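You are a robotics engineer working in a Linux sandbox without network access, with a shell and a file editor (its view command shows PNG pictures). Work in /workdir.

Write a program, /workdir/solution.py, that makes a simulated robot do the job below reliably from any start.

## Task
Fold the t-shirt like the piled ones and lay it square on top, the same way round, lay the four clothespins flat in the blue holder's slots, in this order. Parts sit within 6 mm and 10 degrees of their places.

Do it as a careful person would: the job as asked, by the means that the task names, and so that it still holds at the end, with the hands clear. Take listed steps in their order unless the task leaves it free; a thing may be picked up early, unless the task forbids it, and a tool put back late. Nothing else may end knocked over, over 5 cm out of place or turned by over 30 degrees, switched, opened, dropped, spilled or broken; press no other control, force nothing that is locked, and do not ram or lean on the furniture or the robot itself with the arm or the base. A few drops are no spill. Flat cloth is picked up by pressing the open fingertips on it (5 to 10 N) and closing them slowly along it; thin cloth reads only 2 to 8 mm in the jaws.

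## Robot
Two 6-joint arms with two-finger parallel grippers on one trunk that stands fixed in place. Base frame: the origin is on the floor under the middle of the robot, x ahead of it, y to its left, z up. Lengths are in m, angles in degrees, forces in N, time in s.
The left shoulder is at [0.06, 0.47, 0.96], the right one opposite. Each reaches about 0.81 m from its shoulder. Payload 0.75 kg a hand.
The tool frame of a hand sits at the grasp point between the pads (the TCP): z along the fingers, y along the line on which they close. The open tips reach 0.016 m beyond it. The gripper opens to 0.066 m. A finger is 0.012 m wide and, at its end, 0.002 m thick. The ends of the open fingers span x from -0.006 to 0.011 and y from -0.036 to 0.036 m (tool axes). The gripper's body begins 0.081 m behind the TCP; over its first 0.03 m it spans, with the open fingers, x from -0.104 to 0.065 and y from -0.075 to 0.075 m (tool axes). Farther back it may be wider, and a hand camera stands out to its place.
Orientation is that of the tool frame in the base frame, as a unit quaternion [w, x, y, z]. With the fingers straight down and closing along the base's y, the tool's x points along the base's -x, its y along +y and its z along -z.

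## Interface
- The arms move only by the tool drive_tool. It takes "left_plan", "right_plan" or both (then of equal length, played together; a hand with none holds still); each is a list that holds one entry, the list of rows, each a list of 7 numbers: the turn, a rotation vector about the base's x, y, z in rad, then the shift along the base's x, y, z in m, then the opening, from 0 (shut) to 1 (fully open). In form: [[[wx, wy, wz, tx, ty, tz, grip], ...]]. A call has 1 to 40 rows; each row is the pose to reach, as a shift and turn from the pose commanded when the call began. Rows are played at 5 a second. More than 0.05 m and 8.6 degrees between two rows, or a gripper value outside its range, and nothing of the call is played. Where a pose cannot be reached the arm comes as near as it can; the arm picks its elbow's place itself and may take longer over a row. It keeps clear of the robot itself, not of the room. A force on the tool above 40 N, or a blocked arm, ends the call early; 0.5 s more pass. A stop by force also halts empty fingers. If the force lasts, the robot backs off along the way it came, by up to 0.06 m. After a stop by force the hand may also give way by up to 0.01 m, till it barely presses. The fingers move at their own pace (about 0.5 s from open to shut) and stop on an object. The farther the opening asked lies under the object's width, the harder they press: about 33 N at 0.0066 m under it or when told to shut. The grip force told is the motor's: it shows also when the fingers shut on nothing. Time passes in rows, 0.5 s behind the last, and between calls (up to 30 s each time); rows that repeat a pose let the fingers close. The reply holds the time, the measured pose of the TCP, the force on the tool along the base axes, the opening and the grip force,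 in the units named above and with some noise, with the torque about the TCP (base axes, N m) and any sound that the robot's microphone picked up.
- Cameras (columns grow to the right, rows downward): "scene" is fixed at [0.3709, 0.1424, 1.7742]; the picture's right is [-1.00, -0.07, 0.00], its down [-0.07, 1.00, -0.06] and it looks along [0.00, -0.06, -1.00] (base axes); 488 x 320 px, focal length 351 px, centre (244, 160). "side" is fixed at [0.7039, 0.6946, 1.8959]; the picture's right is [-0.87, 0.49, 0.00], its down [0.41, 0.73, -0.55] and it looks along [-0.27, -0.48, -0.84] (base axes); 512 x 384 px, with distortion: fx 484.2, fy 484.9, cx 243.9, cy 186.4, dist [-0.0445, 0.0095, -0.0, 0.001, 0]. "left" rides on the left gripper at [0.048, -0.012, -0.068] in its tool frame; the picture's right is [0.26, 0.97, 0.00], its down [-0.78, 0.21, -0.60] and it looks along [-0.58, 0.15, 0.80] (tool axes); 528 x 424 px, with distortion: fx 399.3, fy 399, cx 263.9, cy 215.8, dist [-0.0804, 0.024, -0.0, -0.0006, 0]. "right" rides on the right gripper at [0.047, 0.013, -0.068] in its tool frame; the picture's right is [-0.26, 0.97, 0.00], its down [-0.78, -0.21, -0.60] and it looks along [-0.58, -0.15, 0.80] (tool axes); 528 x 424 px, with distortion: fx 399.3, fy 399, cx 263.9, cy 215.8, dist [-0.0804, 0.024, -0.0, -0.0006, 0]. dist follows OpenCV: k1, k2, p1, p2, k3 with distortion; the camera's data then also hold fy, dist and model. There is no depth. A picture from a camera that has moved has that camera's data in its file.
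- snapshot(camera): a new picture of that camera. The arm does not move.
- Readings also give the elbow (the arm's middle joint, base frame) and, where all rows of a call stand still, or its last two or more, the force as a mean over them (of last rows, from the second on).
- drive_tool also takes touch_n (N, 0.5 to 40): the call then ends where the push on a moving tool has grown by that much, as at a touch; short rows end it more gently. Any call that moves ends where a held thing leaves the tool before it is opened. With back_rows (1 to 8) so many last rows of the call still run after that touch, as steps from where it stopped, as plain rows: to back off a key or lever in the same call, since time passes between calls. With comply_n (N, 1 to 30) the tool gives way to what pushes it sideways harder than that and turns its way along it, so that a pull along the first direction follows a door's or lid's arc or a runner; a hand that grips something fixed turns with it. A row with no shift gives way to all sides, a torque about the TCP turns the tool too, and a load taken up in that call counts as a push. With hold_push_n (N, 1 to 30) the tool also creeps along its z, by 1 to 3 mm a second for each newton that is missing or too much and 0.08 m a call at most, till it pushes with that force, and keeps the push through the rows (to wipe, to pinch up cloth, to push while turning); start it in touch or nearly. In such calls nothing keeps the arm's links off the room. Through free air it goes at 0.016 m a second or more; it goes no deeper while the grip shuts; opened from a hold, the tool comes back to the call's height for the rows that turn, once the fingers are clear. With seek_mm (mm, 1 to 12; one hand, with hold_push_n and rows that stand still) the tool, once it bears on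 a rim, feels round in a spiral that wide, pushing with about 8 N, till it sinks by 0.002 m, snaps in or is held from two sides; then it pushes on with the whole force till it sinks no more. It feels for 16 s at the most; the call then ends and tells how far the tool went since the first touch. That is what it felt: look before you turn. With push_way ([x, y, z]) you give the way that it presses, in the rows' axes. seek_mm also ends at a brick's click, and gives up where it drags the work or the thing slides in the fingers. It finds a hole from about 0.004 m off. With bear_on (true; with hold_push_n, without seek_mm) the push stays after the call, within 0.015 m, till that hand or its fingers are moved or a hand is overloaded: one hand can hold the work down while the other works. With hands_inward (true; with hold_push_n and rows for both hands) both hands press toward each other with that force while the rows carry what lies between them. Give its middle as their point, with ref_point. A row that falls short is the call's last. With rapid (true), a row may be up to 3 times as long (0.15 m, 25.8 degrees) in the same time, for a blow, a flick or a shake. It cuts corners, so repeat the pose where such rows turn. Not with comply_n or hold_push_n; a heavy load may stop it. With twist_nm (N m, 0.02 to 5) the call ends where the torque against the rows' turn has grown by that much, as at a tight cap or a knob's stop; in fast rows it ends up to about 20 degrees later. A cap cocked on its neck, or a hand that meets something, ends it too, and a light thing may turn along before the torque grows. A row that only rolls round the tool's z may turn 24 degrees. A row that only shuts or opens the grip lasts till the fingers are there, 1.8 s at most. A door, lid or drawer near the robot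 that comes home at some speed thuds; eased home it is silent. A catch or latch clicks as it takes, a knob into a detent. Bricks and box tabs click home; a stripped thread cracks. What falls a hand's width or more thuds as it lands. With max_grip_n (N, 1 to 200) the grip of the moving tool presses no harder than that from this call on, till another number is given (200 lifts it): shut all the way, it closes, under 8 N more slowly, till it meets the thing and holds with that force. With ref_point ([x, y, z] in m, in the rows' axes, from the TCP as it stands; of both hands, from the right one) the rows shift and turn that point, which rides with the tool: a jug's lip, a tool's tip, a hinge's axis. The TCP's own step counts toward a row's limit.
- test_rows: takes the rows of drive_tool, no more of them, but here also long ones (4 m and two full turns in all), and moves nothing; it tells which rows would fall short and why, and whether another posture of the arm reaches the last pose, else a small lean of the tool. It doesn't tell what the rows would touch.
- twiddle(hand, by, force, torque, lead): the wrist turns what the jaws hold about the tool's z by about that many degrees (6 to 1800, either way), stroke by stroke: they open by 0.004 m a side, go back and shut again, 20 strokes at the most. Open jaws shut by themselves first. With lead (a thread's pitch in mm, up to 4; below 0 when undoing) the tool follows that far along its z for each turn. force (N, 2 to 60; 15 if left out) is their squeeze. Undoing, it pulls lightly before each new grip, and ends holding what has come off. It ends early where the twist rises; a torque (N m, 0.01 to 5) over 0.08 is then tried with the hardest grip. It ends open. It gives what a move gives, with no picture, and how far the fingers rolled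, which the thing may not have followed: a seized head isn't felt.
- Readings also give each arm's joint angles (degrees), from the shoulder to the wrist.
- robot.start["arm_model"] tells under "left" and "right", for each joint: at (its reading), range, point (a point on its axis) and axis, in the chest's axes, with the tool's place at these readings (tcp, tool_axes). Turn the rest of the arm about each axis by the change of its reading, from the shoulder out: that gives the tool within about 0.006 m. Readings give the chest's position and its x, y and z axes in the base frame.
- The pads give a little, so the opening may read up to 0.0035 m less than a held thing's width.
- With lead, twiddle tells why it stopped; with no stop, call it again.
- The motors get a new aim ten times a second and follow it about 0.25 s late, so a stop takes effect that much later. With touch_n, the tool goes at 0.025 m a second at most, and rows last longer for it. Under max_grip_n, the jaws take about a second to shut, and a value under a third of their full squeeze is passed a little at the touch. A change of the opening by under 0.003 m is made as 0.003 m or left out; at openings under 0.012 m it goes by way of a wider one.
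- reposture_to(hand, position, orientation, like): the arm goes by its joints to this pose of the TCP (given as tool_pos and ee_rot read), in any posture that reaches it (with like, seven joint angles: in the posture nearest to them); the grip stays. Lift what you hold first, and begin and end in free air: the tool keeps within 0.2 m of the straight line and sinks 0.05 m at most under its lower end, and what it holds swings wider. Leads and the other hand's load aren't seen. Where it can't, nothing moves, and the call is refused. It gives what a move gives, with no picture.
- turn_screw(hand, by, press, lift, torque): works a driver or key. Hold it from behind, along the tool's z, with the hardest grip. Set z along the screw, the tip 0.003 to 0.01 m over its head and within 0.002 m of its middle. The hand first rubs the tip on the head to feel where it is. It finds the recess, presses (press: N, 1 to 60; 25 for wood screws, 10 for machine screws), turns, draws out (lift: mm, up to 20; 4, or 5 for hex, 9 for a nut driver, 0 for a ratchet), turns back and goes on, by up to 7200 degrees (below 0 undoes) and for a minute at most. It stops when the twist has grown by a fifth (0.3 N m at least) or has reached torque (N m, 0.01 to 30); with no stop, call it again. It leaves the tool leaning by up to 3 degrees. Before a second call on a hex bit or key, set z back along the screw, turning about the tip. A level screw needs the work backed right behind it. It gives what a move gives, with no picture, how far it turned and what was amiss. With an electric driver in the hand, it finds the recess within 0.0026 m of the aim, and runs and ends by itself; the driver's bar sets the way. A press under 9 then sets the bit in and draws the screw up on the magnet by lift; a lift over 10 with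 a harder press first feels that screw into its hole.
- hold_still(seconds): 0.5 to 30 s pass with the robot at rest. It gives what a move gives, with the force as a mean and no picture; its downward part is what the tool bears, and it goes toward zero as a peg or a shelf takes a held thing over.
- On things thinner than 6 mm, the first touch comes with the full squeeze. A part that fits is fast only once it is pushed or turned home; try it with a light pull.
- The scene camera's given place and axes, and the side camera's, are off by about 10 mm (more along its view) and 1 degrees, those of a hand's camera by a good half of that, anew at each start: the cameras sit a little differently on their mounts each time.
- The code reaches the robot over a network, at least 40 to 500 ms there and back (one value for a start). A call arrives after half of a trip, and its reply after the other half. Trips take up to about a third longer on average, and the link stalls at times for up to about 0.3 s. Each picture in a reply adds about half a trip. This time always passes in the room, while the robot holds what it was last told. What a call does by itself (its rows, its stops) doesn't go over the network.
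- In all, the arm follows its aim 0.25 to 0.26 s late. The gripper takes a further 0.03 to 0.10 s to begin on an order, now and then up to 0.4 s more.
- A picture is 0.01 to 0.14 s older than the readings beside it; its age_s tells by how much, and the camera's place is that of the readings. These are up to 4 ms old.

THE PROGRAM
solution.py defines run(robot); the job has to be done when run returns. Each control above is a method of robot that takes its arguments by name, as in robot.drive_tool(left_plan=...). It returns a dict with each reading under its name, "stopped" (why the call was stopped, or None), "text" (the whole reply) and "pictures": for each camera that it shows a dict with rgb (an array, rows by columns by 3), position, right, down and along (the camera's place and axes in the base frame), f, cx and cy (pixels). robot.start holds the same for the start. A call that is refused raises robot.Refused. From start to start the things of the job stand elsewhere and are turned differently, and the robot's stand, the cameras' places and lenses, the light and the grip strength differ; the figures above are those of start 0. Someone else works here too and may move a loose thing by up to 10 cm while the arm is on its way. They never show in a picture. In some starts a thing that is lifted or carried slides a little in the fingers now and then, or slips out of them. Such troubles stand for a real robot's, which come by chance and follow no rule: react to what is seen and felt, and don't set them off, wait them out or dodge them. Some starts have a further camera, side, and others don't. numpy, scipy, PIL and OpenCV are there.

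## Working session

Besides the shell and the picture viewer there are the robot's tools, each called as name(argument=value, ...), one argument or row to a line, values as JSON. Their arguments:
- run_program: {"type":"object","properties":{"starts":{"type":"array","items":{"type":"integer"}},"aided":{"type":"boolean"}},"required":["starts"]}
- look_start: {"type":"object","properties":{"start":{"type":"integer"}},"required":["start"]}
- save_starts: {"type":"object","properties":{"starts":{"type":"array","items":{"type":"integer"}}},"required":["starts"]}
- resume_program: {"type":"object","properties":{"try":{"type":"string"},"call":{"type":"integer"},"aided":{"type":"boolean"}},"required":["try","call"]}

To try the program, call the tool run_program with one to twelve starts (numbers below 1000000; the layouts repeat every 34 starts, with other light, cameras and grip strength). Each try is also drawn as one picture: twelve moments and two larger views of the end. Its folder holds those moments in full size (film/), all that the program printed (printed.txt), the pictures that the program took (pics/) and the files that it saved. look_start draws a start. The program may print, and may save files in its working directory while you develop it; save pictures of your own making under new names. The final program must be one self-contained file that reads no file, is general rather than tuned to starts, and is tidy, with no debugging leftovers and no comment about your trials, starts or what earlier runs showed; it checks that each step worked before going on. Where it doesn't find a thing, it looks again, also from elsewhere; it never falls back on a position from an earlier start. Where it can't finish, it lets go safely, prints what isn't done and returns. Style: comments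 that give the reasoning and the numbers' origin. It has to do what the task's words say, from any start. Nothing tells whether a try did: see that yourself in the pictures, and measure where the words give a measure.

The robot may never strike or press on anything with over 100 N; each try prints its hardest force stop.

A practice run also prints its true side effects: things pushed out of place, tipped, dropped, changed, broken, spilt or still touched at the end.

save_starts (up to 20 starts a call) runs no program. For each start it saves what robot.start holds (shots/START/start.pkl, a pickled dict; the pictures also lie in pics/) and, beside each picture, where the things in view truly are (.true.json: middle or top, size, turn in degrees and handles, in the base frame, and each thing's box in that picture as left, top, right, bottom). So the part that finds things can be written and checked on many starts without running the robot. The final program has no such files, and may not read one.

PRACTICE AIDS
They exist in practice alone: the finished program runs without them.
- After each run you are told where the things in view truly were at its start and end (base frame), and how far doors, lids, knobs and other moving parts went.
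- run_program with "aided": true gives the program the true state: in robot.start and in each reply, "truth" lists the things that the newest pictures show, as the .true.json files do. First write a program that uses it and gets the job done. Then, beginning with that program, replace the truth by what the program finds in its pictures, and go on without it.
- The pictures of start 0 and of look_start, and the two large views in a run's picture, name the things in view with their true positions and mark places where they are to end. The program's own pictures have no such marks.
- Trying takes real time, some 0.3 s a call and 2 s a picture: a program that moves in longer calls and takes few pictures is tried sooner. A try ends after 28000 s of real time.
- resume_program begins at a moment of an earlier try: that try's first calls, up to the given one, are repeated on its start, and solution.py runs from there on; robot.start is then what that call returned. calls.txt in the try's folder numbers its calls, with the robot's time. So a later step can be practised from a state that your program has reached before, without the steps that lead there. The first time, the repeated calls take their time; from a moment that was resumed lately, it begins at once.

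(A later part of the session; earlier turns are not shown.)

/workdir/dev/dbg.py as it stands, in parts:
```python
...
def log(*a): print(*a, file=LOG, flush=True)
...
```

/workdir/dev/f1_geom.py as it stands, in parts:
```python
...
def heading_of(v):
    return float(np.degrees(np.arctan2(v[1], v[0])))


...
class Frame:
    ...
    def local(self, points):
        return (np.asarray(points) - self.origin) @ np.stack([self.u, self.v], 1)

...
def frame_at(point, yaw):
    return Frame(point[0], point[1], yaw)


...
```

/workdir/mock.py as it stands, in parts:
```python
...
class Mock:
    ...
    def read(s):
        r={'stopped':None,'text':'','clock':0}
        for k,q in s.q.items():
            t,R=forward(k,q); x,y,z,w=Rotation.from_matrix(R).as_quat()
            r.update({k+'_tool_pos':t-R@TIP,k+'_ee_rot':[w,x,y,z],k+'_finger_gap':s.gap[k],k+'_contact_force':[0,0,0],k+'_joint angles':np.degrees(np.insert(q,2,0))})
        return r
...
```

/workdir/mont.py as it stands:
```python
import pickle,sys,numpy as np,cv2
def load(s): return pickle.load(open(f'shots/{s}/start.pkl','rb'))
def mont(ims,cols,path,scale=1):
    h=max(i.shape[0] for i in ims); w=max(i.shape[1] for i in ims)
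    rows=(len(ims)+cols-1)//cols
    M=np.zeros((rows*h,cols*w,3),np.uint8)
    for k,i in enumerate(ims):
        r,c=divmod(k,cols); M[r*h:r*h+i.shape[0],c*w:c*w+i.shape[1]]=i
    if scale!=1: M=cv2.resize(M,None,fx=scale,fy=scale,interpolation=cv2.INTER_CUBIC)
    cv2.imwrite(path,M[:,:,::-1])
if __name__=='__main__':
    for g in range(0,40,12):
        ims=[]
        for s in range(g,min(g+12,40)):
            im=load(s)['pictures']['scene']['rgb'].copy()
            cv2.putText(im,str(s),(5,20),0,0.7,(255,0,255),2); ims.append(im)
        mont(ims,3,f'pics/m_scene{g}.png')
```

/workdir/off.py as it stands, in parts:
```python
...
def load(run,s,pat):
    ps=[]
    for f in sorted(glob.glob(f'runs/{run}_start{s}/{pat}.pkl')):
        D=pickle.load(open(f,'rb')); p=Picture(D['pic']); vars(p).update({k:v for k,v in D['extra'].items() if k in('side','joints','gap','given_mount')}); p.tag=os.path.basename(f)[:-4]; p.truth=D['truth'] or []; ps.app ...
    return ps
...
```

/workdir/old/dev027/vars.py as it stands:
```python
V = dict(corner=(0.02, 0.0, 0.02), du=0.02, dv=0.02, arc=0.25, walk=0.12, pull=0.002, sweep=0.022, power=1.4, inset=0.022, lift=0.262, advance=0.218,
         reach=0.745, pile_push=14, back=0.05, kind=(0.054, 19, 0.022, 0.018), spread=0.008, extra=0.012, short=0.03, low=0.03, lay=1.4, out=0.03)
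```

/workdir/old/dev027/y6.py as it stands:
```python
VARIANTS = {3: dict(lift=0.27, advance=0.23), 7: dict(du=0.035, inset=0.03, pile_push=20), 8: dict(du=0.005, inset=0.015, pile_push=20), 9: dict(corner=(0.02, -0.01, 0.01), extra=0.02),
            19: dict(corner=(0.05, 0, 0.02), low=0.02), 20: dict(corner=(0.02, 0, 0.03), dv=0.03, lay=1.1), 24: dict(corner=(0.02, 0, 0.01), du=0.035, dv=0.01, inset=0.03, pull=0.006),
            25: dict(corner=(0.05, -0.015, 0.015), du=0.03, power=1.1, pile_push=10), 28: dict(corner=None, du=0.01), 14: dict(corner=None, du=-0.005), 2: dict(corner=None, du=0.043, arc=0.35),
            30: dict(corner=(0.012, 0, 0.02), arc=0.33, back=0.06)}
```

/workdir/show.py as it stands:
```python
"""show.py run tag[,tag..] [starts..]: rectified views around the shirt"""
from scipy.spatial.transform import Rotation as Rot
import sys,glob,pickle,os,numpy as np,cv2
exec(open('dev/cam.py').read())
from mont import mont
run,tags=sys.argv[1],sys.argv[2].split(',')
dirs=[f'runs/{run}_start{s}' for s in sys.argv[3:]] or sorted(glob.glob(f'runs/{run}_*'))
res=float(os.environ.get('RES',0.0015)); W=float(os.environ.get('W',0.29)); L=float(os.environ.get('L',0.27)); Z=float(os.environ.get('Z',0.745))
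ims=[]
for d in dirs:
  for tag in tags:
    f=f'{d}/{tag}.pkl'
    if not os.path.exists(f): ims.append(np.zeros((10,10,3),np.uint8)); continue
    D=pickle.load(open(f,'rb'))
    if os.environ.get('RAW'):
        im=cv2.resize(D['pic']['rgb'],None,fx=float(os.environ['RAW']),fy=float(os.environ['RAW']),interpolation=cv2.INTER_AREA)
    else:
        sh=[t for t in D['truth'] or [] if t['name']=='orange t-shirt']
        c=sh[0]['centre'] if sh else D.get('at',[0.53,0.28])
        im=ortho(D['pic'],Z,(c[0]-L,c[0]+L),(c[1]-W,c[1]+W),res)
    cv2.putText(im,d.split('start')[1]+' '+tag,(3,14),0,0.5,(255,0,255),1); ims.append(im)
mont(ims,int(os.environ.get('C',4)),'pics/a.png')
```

```bash
cd /workdir; S="2 3 7 8 9 14 19 20 24 25 28 30"; PILE=1 H=0.17 W=0.16 RES=0.001 Z=0.05 C=6 python3 rect.py 028 E0 $S; cp pics/a.png pics/b.png; H=0.15 W=0.14 RES=0.0009 Z=0.02 C=6 python3 rect.py 028 T0 $S;  cat > sum.sh <<'E'
R=$1; P=$2; shift; shift
for s in "$@"; do echo "-- $s"; grep -E "^>> ($P) |centre" runs/${R}_start$s/log.txt | sed -E 's/ believed.*//; s/, / /g' | cut -c1-170; done
E
bash sum.sh 028 "Hdown|Ylaid|E|G" $S
```

```text
-- 2
>> Hdown [(204 -37 52) (234 46 27) (163 -60 6) (152 41 19) (255 -10 2)] 0.27 52
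>> Ylaid [(46 38 63) (62 -50 84) (39 51 55) (15 -31 54) (61 8 70)] 0.2 96
>> E [(140 22 19) (126 -48 56) (38 55 56) (14 -28 54) (113 7 50)] 0.26 82
  centre (25.7 6.4) pile (-82.3 65.9 -0.4)
>> G [(142 21 20) (126 -50 55) (39 56 57) (13 -28 53) (113 6 50)] 0.26 79
  centre (25.9 7.5) pile (-84.3 64.8 1.6)
  centre (31.4 5.1) pile (4.7 -0.3 17.6)
-- 3
>> Hdown [(240 -43 43) (237 57 20) (173 -44 11) (157 58 11) (262 25 2)] 0.27 52
>> Ylaid [(67 69 72) (71 -37 77) (17 52 55) (32 -45 53) (61 0 71)] 0.2 95
>> E [(133 62 49) (114 -28 62) (18 56 55) (32 -41 57) (111 4 59)] 0.25 87
  centre (22.9 6.6) pile (-27.4 89.0 0.4)
  centre (23.2 3.6) pile (11.0 -10.1 14.4)
-- 7
>> Hdown [(208 -28 43) (238 59 12) (176 -52 5) (148 47 21) (257 9 2)] 0.26 45
>> Ylaid [(50 57 68) (59 -42 87) (44 55 63) (46 -41 50) (52 11 72)] 0.18 101
>> E [(159 20 10) (148 -23 36) (42 55 65) (43 -42 54) (127 -1 42)] 0.25 81
  centre (43.8 3.7) pile (-140.2 135.9 1.5)
  centre (57.8 -2.9) pile (14.4 18.7 15.5)
-- 8
>> Hdown [(241 -34 48) (247 55 12) (186 -44 7) (173 61 9) (269 26 2)] 0.28 50
>> Ylaid [(58 62 88) (65 -25 69) (12 54 56) (0 -51 58) (57 -6 73)] 0.22 97
>> E [(118 43 62) (103 -22 60) (12 56 55) (-2 -50 59) (87 -5 61)] 0.26 80
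  centre (1.3 1.8) pile (-100.9 123.6 -0.5)
>> G [(117 44 62) (104 -23 59) (8 57 55) (-3 -50 57) (90 -2 48)] 0.27 78
  centre (-0.7 2.1) pile (-100.9 123.6 -0.5)
  centre (0.2 1.0) pile (-5.3 -8.0 3.5)
-- 9
>> Hdown [(234 -44 44) (235 46 19) (171 -45 11) (167 67 9) (261 13 2)] 0.28 52
>> Ylaid [(53 53 80) (81 -26 76) (22 55 65) (21 -55 63) (59 13 76)] 0.21 91
>> E [(117 41 62) (98 -25 59) (18 57 67) (18 -54 65) (101 10 58)] 0.25 81
  centre (8.1 1.4) pile (-25.6 25.4 0.8)
  centre (9.1 1.4) pile (-22.1 17.2 0.8)
-- 14
>> Hdown [(240 -69 41) (236 67 9) (188 -27 7) (157 68 22) (260 37 2)] 0.28 47
>> Ylaid [(67 82 56) (73 -48 64) (27 46 51) (5 -48 51) (59 -16 67)] 0.22 87
>> E [(126 81 47) (89 -48 56) (26 50 52) (5 -46 51) (94 -14 56)] 0.27 85
  centre (5.7 12.7) pile (-103.3 90.3 -1.1)
  centre (9.2 11.8) pile (14.3 6.1 5.9)
-- 19
>> Hdown [(224 -25 50) (236 72 17) (174 -59 7) (155 44 16) (263 4 2)] 0.27 50
>> Ylaid [(94 35 92) (67 -61 95) (-8 44 53) (-16 -24 46) (82 7 89)] 0.24 103
>> E [(107 26 52) (100 -59 59) (-7 45 53) (-17 -23 47) (86 15 53)] 0.27 82
  centre (-5.0 11.0) pile (-46.7 101.1 0.9)
>> G [(106 27 52) (99 -60 60) (-8 46 53) (-17 -23 47) (86 15 53)] 0.28 81
  centre (-5.9 11.4) pile (-46.7 101.1 0.9)
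  centre (-5.5 9.7) pile (-7.3 -0.5 10.9)
-- 20
>> Hdown [(234 -32 35) (224 61 38) (188 -34 7) (172 64 9) (274 35 2)] 0.3 44
>> Ylaid [(66 40 74) (80 -30 75) (-39 -20 86) (16 -42 59) (11 -89 69)] 0.23 112
>> E [(68 37 62) (86 -13 58) (-40 -16 84) (15 -35 57) (13 -86 64)] 0.25 95
  centre (-27.2 -9.5) pile (-64.5 109.7 -0.3)
  centre (-29.4 -19.4) pile (16.3 12.8 20.7)
-- 24
>> Hdown [(232 -41 48) (225 31 39) (174 -32 12) (164 60 10) (256 29 2)] 0.29 48
>> Ylaid [(90 62 79) (-113 -5 87) (-23 -60 107) (-54 -9 97) (16 -117 61)] 0.26 107
>> E [(84 45 46) (-119 -6 82) (-34 -73 86) (-62 -11 95) (11 -122 59)] 0.27 95
  centre (-33.9 -16.2) pile (-9.0 51.8 -0.9)
  centre (-33.0 -18.3) pile (20.7 -12.4 -0.9)
-- 25
>> Hdown [(237 -45 47) (235 54 7) (169 -46 8) (144 53 16) (253 18 2)] 0.27 51
>> Ylaid [(71 57 62) (62 -32 68) (7 41 55) (-11 -53 47) (56 1 63)] 0.23 96
>> E [(119 57 59) (108 -22 63) (3 44 54) (-15 -52 47) (96 -4 57)] 0.28 88
  centre (4.9 -3.1) pile (-114.1 114.6 0.0)
  centre (17.0 -12.5) pile (7.1 5.5 4.0)
-- 28
>> Hdown [(233 -43 52) (236 74 19) (159 -20 15) (176 42 9) (261 25 2)] 0.27 57
>> Ylaid [(65 66 77) (66 -51 65) (11 38 59) (11 -33 55) (60 -3 66)] 0.23 88
>> E [(120 60 52) (108 -43 62) (8 39 59) (10 -33 55) (102 -8 53)] 0.27 83
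  centre (3.9 3.1) pile (-94.2 114.5 0.9)
  centre (6.6 2.4) pile (5.7 -5.4 26.9)
-- 30
>> Hdown [(228 -33 44) (213 73 12) (171 -25 16) (177 60 7) (259 38 2)] 0.29 55
>> Ylaid [(88 49 60) (-87 111 28) (22 36 61) (-10 -13 42) (68 -5 67)] 0.23 89
>> E [(97 45 52) (-84 111 22) (20 33 63) (-12 -15 42) (109 -15 51)] 0.25 94
  centre (-2.8 16.8) pile (-69.1 27.6 2.1)
  centre (-0.8 17.0) pile (0.9 10.3 9.1)
```

View /workdir/pics/b.png

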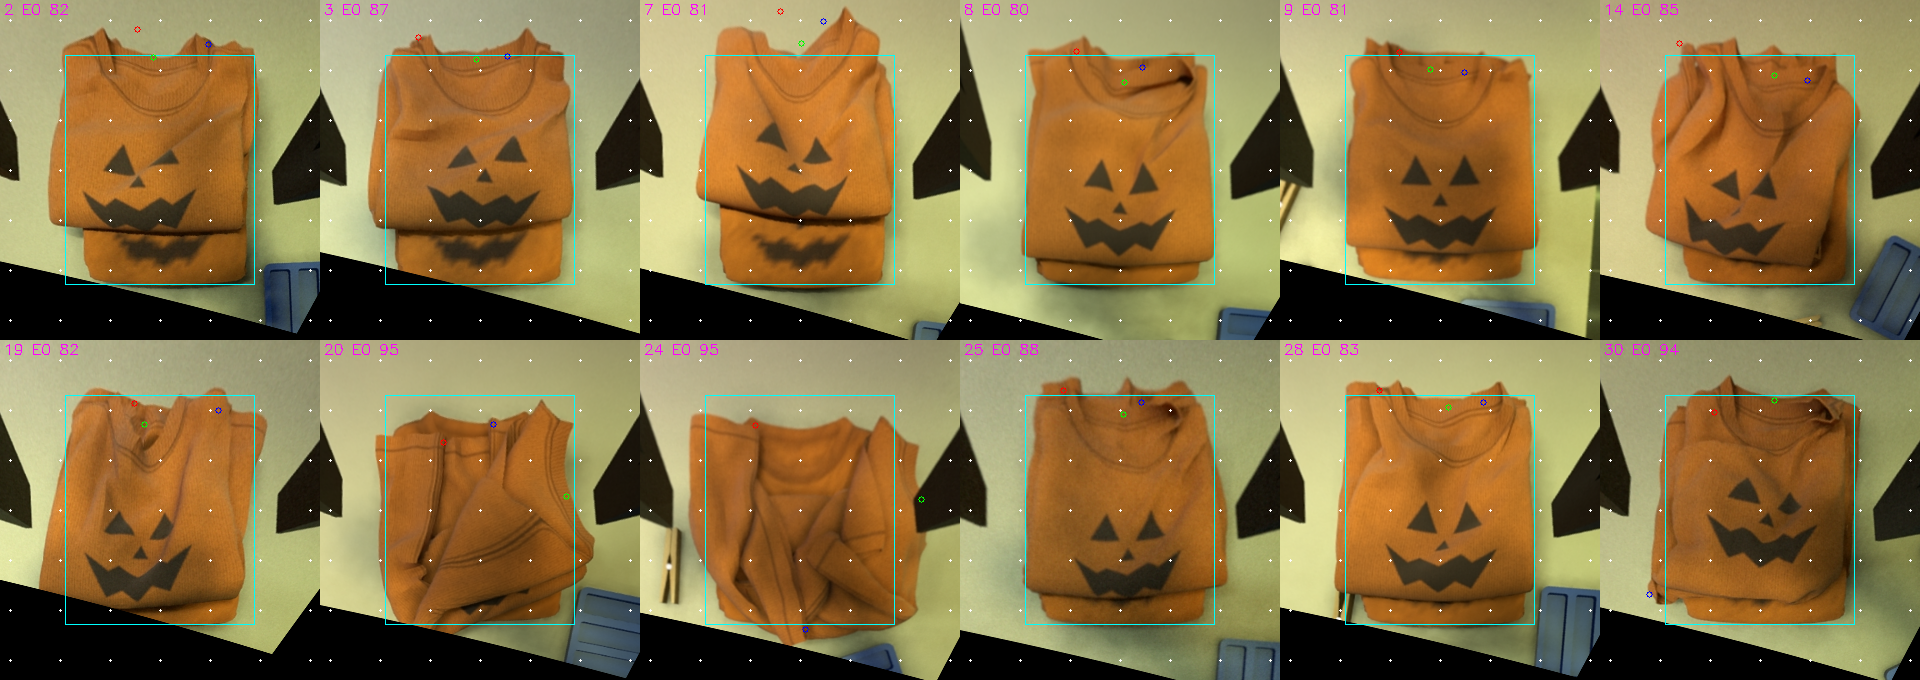

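View /workdir/pics/a.png

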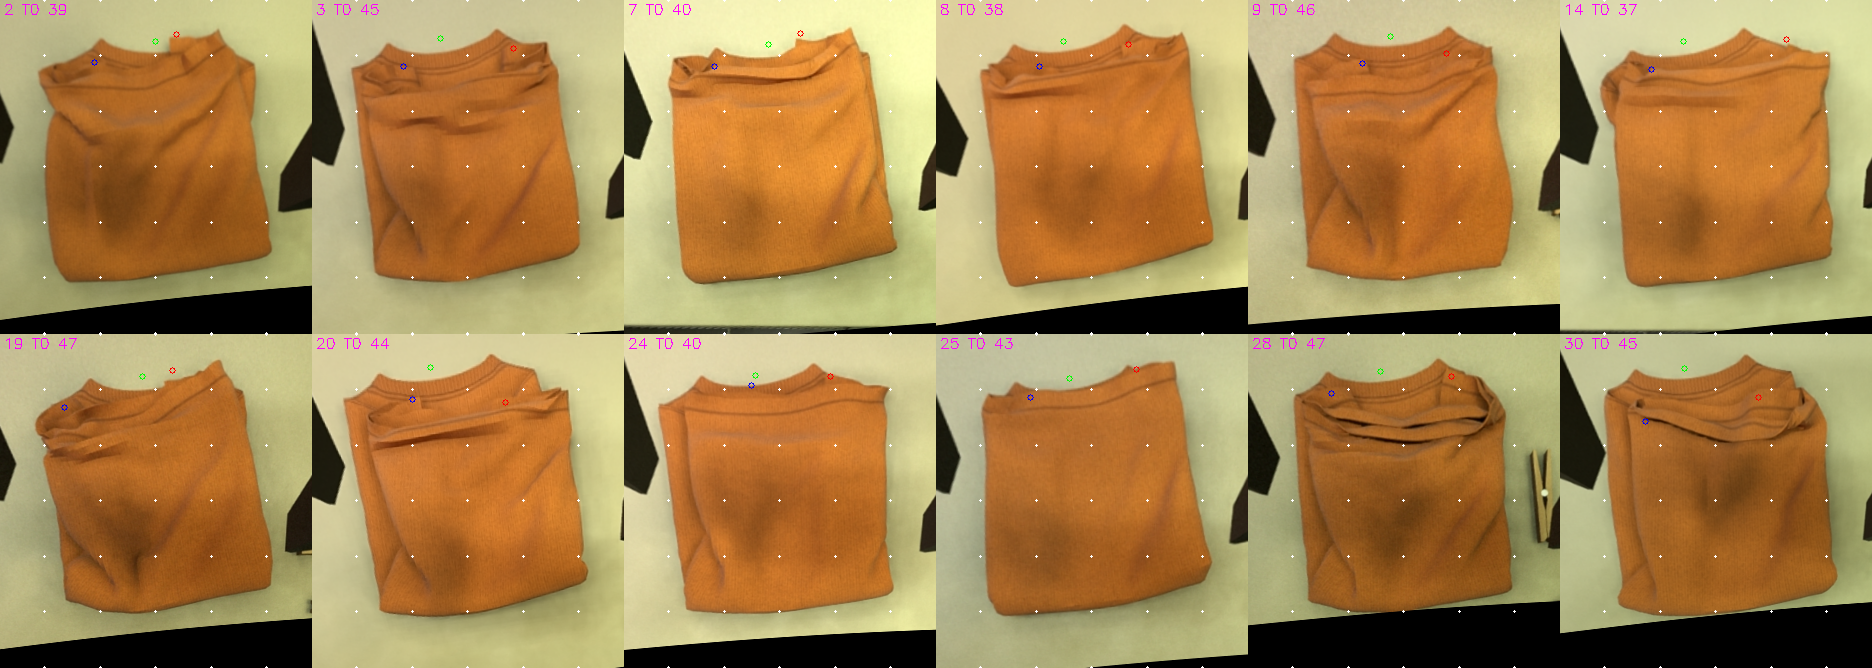

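```bash
cd /workdir; for s in 2 3 7 8 9 14 25 28 30; do echo -n "$s: "; sed -n '/== Y/,/== E/p' runs/028_start$s/log.txt | grep -E "fit|pinch|laid t|edge" | sed -E 's/t=[0-9.]+ //; s/ z=.*F=.*\] gap/ g/' | tr '\n' '|' | tr -s ' '; echo; done; python3 - <<'E'
exec(open('/workdir/off.py').read())
import os
for s in (2,3,7,8,9,14,25,28,30):
    out=[]
    for tag in ('T0','Y0','Y1','Y2'):
        D=pickle.load(open(f'runs/028_start{s}/{tag}.pkl','rb')); sh=[t for t in D['truth'] or [] if t['name']=='orange t-shirt']
        if not sh: out.append(None); continue
        sh=sh[0]; n=np.array(sh['neck'])
        if tag in('T0','Y0'): F=frame_at(n,heading_of(n-np.array(sh['centre'])))
        out.append([tuple((F.local(np.array(p))*1000).round().astype(int).tolist()) for p in sh['own_corners'][:2]+([sh['neck']] if tag in('Y2',) else [])])
    print(s,out[0],out[1],out[3])
E
C=6 RAW=0.6 python3 show.py 028 Y1,Y2 2 3 7 8 9 14 25 28 30
```

```text
2:  fit (2.2, -5.1, -1.0) [449. 194.] 0.3 [0.36 0.183] 167.5| edge 2.0|pinch True l tip=[50.1 0.9 11.7] g=0.0047 | edge 1.5|pinch True r tip=[38. 3.1 9.9] g=0.007 |laid l tip=[74.1 75.8 68.9] g=0.0039 |laid r tip=[ 73.2 -73.4 66.8] g=0.0066 |
3:  fit (3.6, 1.3, -1.5) [449. 185.] 0.26 [0.363 0.187] 163.4| edge 0.5|pinch True l tip=[47.7 0.6 9.1] g=0.0065 | edge 0.5|pinch True r tip=[37.1 7.7 10.1] g=0.0068 |laid l tip=[73.7 84.1 66.3] g=0.0057 |laid r tip=[ 74.7 -74. 67.1] g=0.0065 |
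7:  fit (0.2, -1.8, -0.2) [449. 186.] 0.33 [0.365 0.182] 169.3| edge -2.0|pinch True l tip=[52.6 -2.9 12.1] g=0.0102 | edge 7.5|pinch True r tip=[52.2 8.3 8.4] g=0.007 |laid l tip=[74.9 74.6 66.7] g=0.009 |laid r tip=[ 76.6 -68.7 67.5] g=0.0067 |
8:  fit (3.5, -2.1, -1.1) [449. 198.] 0.26 [0.362 0.181] 168.1| edge -4.0|pinch True l tip=[29.7 -3.4 10. ] g=0.0044 | edge -8.0|pinch True r tip=[15.5 9.5 10.2] g=0.0048 |laid l tip=[73.9 73.7 64.4] g=0.0043 |laid r tip=[ 74.9 -69. 65.5] g=0.0044 |
9:  fit (3.3, -1.0, -1.8) [449. 186.] 0.34 [0.371 0.189] 160.9| edge -2.5|pinch True l tip=[52.9 2. 10.5] g=0.0048 | edge 7.0|pinch True r tip=[54.5 7.9 10.6] g=0.0067 |laid l tip=[71.8 80. 68.4] g=0.0033 |laid r tip=[ 71.4 -69.6 65.1] g=0.0063 |
14:  fit (0.6, -4.1, -2.2) [449. 205.] 0.2 [0.358 0.182] 168.0| edge 7.0|pinch True l tip=[41.6 -3. 9.2] g=0.0046 | edge -2.0|pinch True r tip=[24.1 1.6 5.6] g=0.0038 |laid l tip=[73.6 73.8 65.2] g=0.0046 |laid r tip=[ 75.1 -73.9 64. ] g=0.0035 |
25:  fit (1.3, -2.6, -0.7) [449. 190.] 0.33 [0.363 0.188] 166.4| edge -14.0|pinch True l tip=[33. -1.5 11.4] g=0.0067 | edge -8.5|pinch True r tip=[18.6 7.2 11.4] g=0.007 |laid l tip=[73.6 66.3 67.5] g=0.0054 |laid r tip=[ 73.7 -62.4 66.7] g=0.0067 |
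28:  fit (2.8, -0.6, 0.2) [449. 193.] 0.29 [0.356 0.173] 169.2| edge -7.0|pinch True l tip=[39.1 -4.2 7.9] g=0.0055 | edge -7.5|pinch True r tip=[32.2 8.1 10.8] g=0.0069 |laid l tip=[74.3 75.7 65. ] g=0.0051 |laid r tip=[ 73.4 -71.6 63.2] g=0.0062 |
30:  fit (6.6, 14.1, 2.3) [449. 180.] 0.28 [0.354 0.173] 166.2| edge -5.0|pinch True l tip=[40. -5.7 11.8] g=0.0058 | edge 1.0|pinch True r tip=[43.6 5.9 7.5] g=0.0046 |laid l tip=[77.2 70. 65.7] g=0.0052 |laid r tip=[ 75.5 -72.3 56.7] g=0.0046 |
2 [(6, -19), (-19, 55)] [(8, -20), (-19, 55)] [(-9, -37), (-21, 48), (-12, -11)]
3 [(-22, -62), (-18, 38)] [(-21, -62), (-18, 39)] [(-47, -59), (-18, 35), (-10, -9)]
7 [(7, -30), (-15, 51)] [(8, -31), (-18, 44)] [(-26, -57), (-19, 38), (-16, -12)]
8 [(-15, -56), (-18, 26)] [(-16, -55), (-20, 25)] [(-25, -62), (-20, 18), (-7, -10)]
9 [(-20, -49), (-21, 27)] [(-14, -48), (-26, 36)] [(-33, -52), (-31, 25), (-17, -19)]
14 [(-22, -90), (-18, 35)] [(-26, -99), (-17, 34)] [(-57, -94), (-18, 27), (-10, -11)]
25 [(-3, -60), (-10, 37)] [(-2, -60), (-11, 36)] [(-34, -60), (-12, 27), (-6, -11)]
28 [(-15, -62), (-12, 47)] [(-14, -60), (-12, 46)] [(-38, -63), (-13, 39), (-10, -8)]
30 [(-41, -59), (-39, 45)] [(-40, -59), (-40, 43)] [(-47, -47), (-40, 44), (-8, -7)]
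```

View /workdir/pics/a.png

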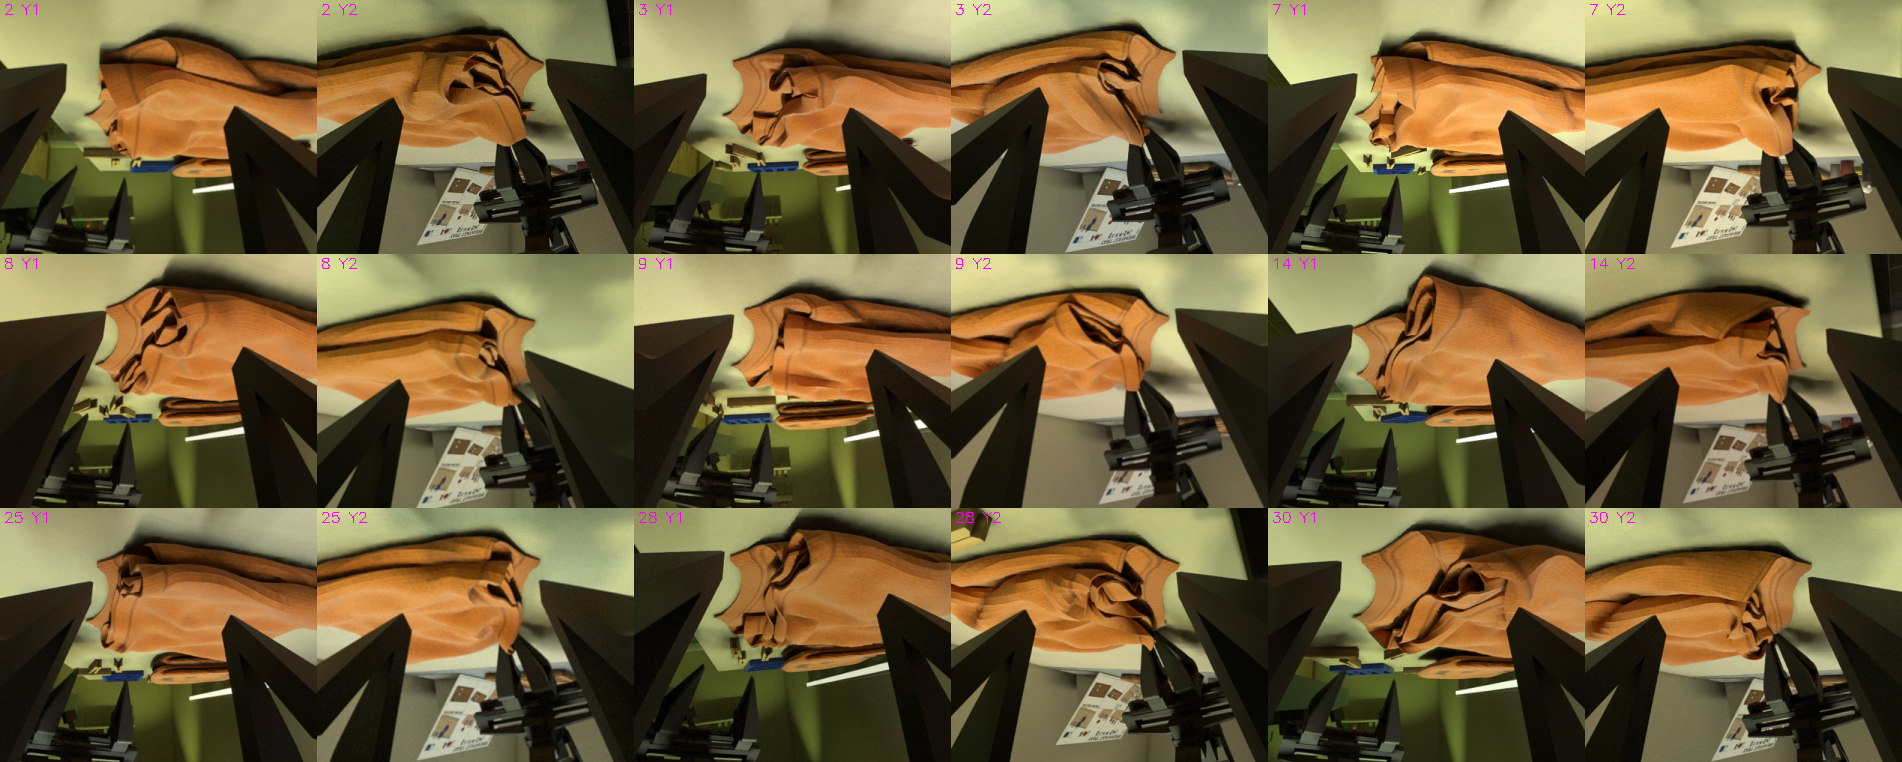

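```bash
cd /workdir; ls; ls dev; wc -l dev/*.py; cat dev/vars.py; cat dev/hooks.py; cat dev/y6.py
```

```text
build.py
chain.py
crop.py
dev
ids.json
lay.py
layouts.txt
log.txt
m.py
mock.py
mockall.sh
mont.py
moves.py
off.py
old
pics
pinstat.py
rect.py
runs
shots
show.py
solution.py
start0
sum.sh
t.py
t2.py
base.py
cam.py
dbg.py
e1.py
e2.py
e3.py
e4.py
e5.py
f1_geom.py
f2_cam.py
f3_arm.py
f4_calib.py
f5_find.py
f6_survey.py
f7_cloth.py
f8_pins.py
f9_run.py
hooks.py
kin.py
vars.py
x1.py
x2.py
x3.py
x4.py
x5.py
x6.py
x7.py
x8.py
xc.py
xd.py
xe.py
y1.py
y2.py
y3.py
y4.py
y5.py
y6.py
z1.py
z2.py
   114 dev/base.py
    90 dev/cam.py
    53 dev/dbg.py
    22 dev/e1.py
    53 dev/e2.py
    45 dev/e3.py
    16 dev/e4.py
    26 dev/e5.py
   142 dev/f1_geom.py
   160 dev/f2_cam.py
   246 dev/f3_arm.py
    43 dev/f4_calib.py
   144 dev/f5_find.py
    75 dev/f6_survey.py
   474 dev/f7_cloth.py
   173 dev/f8_pins.py
    32 dev/f9_run.py
    65 dev/hooks.py
    17 dev/kin.py
     3 dev/vars.py
    44 dev/x1.py
    15 dev/x2.py
    81 dev/x3.py
    31 dev/x4.py
   120 dev/x5.py
   143 dev/x6.py
    39 dev/x7.py
    72 dev/x8.py
    92 dev/xc.py
    49 dev/xd.py
    70 dev/xe.py
    27 dev/y1.py
    27 dev/y2.py
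    50 dev/y3.py
    48 dev/y4.py
    21 dev/y5.py
     6 dev/y6.py
    25 dev/z1.py
    18 dev/z2.py
  2971 total
V = dict(corner=(0.02, 0.0, 0.02), du=0.005, dv=0.02, arc=0.25, walk=0.12, pull=0.002, sweep=0.022, power=1.4, inset=0.015, lift=0.245, advance=0.215,
         reach=0.745, pile_push=14, back=0.05, pinch='end', kind=(0.06, 14, 0.016, 0.02), half=0.072, spread=0.006, extra=0.005, short=0.03, low=0.025, lay=1.4, out=0.028,
         drop=0.19, end=0.075, open=0.05, pat=None, pins=False)
JOB = {}
def staged(cls, name, tag):
    f = getattr(cls, name)
    def g(self, *a):
        stage(tag if isinstance(tag, str) else tag(*a)); JOB[cls.__name__] = self; return f(self, *a)
    setattr(cls, name, g)
for n, t in dict(fold_side=lambda s, side: 'L' if side > 0 else 'R', bring_in_right_cuff='D', bring_in_strip='W', fold_hem='H', turn_round='T', bring_in_pile='M', lay_on_pile='Y').items(): staged(Folding, n, t)
staged(Scene, '__init__', 'S'); staged(Pins, 'clear_away', 'K'); staged(Pins, 'fill_holder', 'P')
def true_piles():
    return [tf(t).shifted(0, 0, 90) for t in sorted(thing('folded orange t-shirt'), key=lambda t: -t['centre'][2])]
def beauty(job, tag):
    R, P = job.right, job.scene.pile; stage(tag)
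    R.view(P(-0.02, 0, 0.06), 0.36, P.yaw, -22); T = true_piles()
    if T: T = Frame(*T[0].origin[:2], wrap(T[0].yaw, 180)); report(T, tag); log('  centre', err(frame_at(thing('orange t-shirt')[0]['centre'], 0), T)[:2], 'pile', err(T, job.home), 'believed', err(P, T), 'lower', [err(t, T, 180) for t in true_piles()[1:]])
    if tag in 'EG': R.view(P(0, 0, 0.06), 0.27, P.yaw + 5, 45); R.rise(0.2); R.view(P(0, 0, 0.06), 0.27, P.yaw + 75, 45); R.rise(0.2)
_ret = Folding.return_pile
def return_pile(self):
    beauty(self, 'E')
    if V['pat']:
        stage('A'); R, P = self.right, self.scene.pile
        for u, v in V['pat']:
            spot = P(u, v); Rr = R.reaching(spot + UP * 0.05, tool_axes(P.yaw))[1]
            R.rise(0.12); R.travel(spot + UP * 0.12, Rr, 1.0); R.lower(spot, Rr, [0.08, 0.06]); R.send([[0] * 6 + [1]] * 8, **pressing(8)); show(R, 'pat', P)
        R.rise(0.16); beauty(self, 'G')
    stage('B')
    try: _ret(self)
    finally: beauty(self, 'F')
Folding.return_pile = return_pile
_next = Folding.next_push
def next_push(self, pile):
    b = _next(self, pile); log('  push', b and (b[0].arm.side, round(heading_of(b[0].way)), b[0].gap, b[0].axes[:, 2].round(2), b[1])); return b
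Folding.next_push = next_push
def mark(job, tag, F):
    robot = job.right.robot
    if tag == 'holder':
        F, empty, astray = F; HT = thing('blue holder')
        if HT: HT = tf(HT[0]); log('holder', err(F, HT, 180), len(empty), [err(p, HT.shifted(0, 0, 90), 180) for p in astray], 'true', [(*err(tf(t), HT.shifted(0, 0, 90), 180), round((t['centre'][2] - TABLE) * 1000), t['tilt']) for t in thing('clothespin') if apart(t['centre'], HT.origin) < 0.08])
    elif tag == 'pile': log('pile', err(F, job.home), [err(t, F, 180) for t in true_piles()])
    elif isinstance(job, Folding):
        name = STAGE[0] + tag; fixed(robot, 'side', name)
        if not thing('orange t-shirt'): fixed(robot, 'scene', name + 's')
        report(F, name)
        if tag not in ('corner', 'cuff'): show(job.left, tag, F); show(job.right, tag, F)
_pinch = pinch
def pinch(arm, grip):
    ok = _pinch(arm, grip); show(arm, f'pinch {ok}', frame_at(grip.edge, grip.inward)); return ok
_edge = Picture.cloth_edge
def cloth_edge(self, near, inward, h):
    e = _edge(self, near, inward, h); log('  edge', None if e is None else round(1000 * frame_at(near, inward).local(e)[0], 1)); return e
Picture.cloth_edge = cloth_edge
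_fit = fit_outline
def fit_outline(ps, kind, frame, polygon, *a, **k):
    f = _fit(ps, kind, frame, polygon, *a, **k)
    if kind == 'cloth': log('  fit', err(f, frame), (np.ptp(f.outline, axis=0) * 1000).round(), round(f.support, 2), f.origin[:2].round(3), round(f.yaw, 1))
    return f
fit_outline.__defaults__ = None
_pick = Pins.pick
def pick(self, pin, *a):
    m = _pick(self, pin, *a); log('pick', pin.origin[:2].round(3), m and (round(m[0] * 1000, 1), round(m[1])), self.right.gap); return m
Pins.pick = pick
Pins.fill_holder = (lambda f: lambda self: V['pins'] and f(self))(Pins.fill_holder)
_run = run
@guarded
def run(robot):
    V.update(VARIANTS.get(start_id(robot), {})); log(VARIANTS.get(start_id(robot))); stage('C'); _run(robot)
PAT = [(-0.09, 0.05), (-0.09, -0.05), (-0.03, 0.0)]
SIDE = dict(pinch='side', spread=0.008, low=0.03)
VARIANTS = {2: dict(pat=PAT), 3: dict(spread=0.012), 7: dict(kind=(0.066, 14, 0.018, 0.025), du=0.0), 8: dict(kind=(0.05, 14, 0.014, 0.015), advance=0.228, pat=PAT),
            9: dict(kind=(0.06, 14, 0.016, 0.03)), 14: dict(kind=(0.06, 14, 0.016, 0.008), corner=(0.02, 0, 0.028)), 19: dict(SIDE, kind=(0.054, 19, 0.022, 0.018), pat=PAT),
            20: dict(SIDE, kind=(0.044, 12, 0.014, 0.018), du=0.0), 24: dict(SIDE, kind=(0.04, 20, 0.018, 0.008), inset=0.012), 25: dict(half=0.064, du=-0.005, inset=0.012),
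            28: dict(kind=(0.06, 20, 0.02, 0.02), out=0.035, short=0.01), 30: dict(low=0.015, advance=0.205, lay=1.1)}
```

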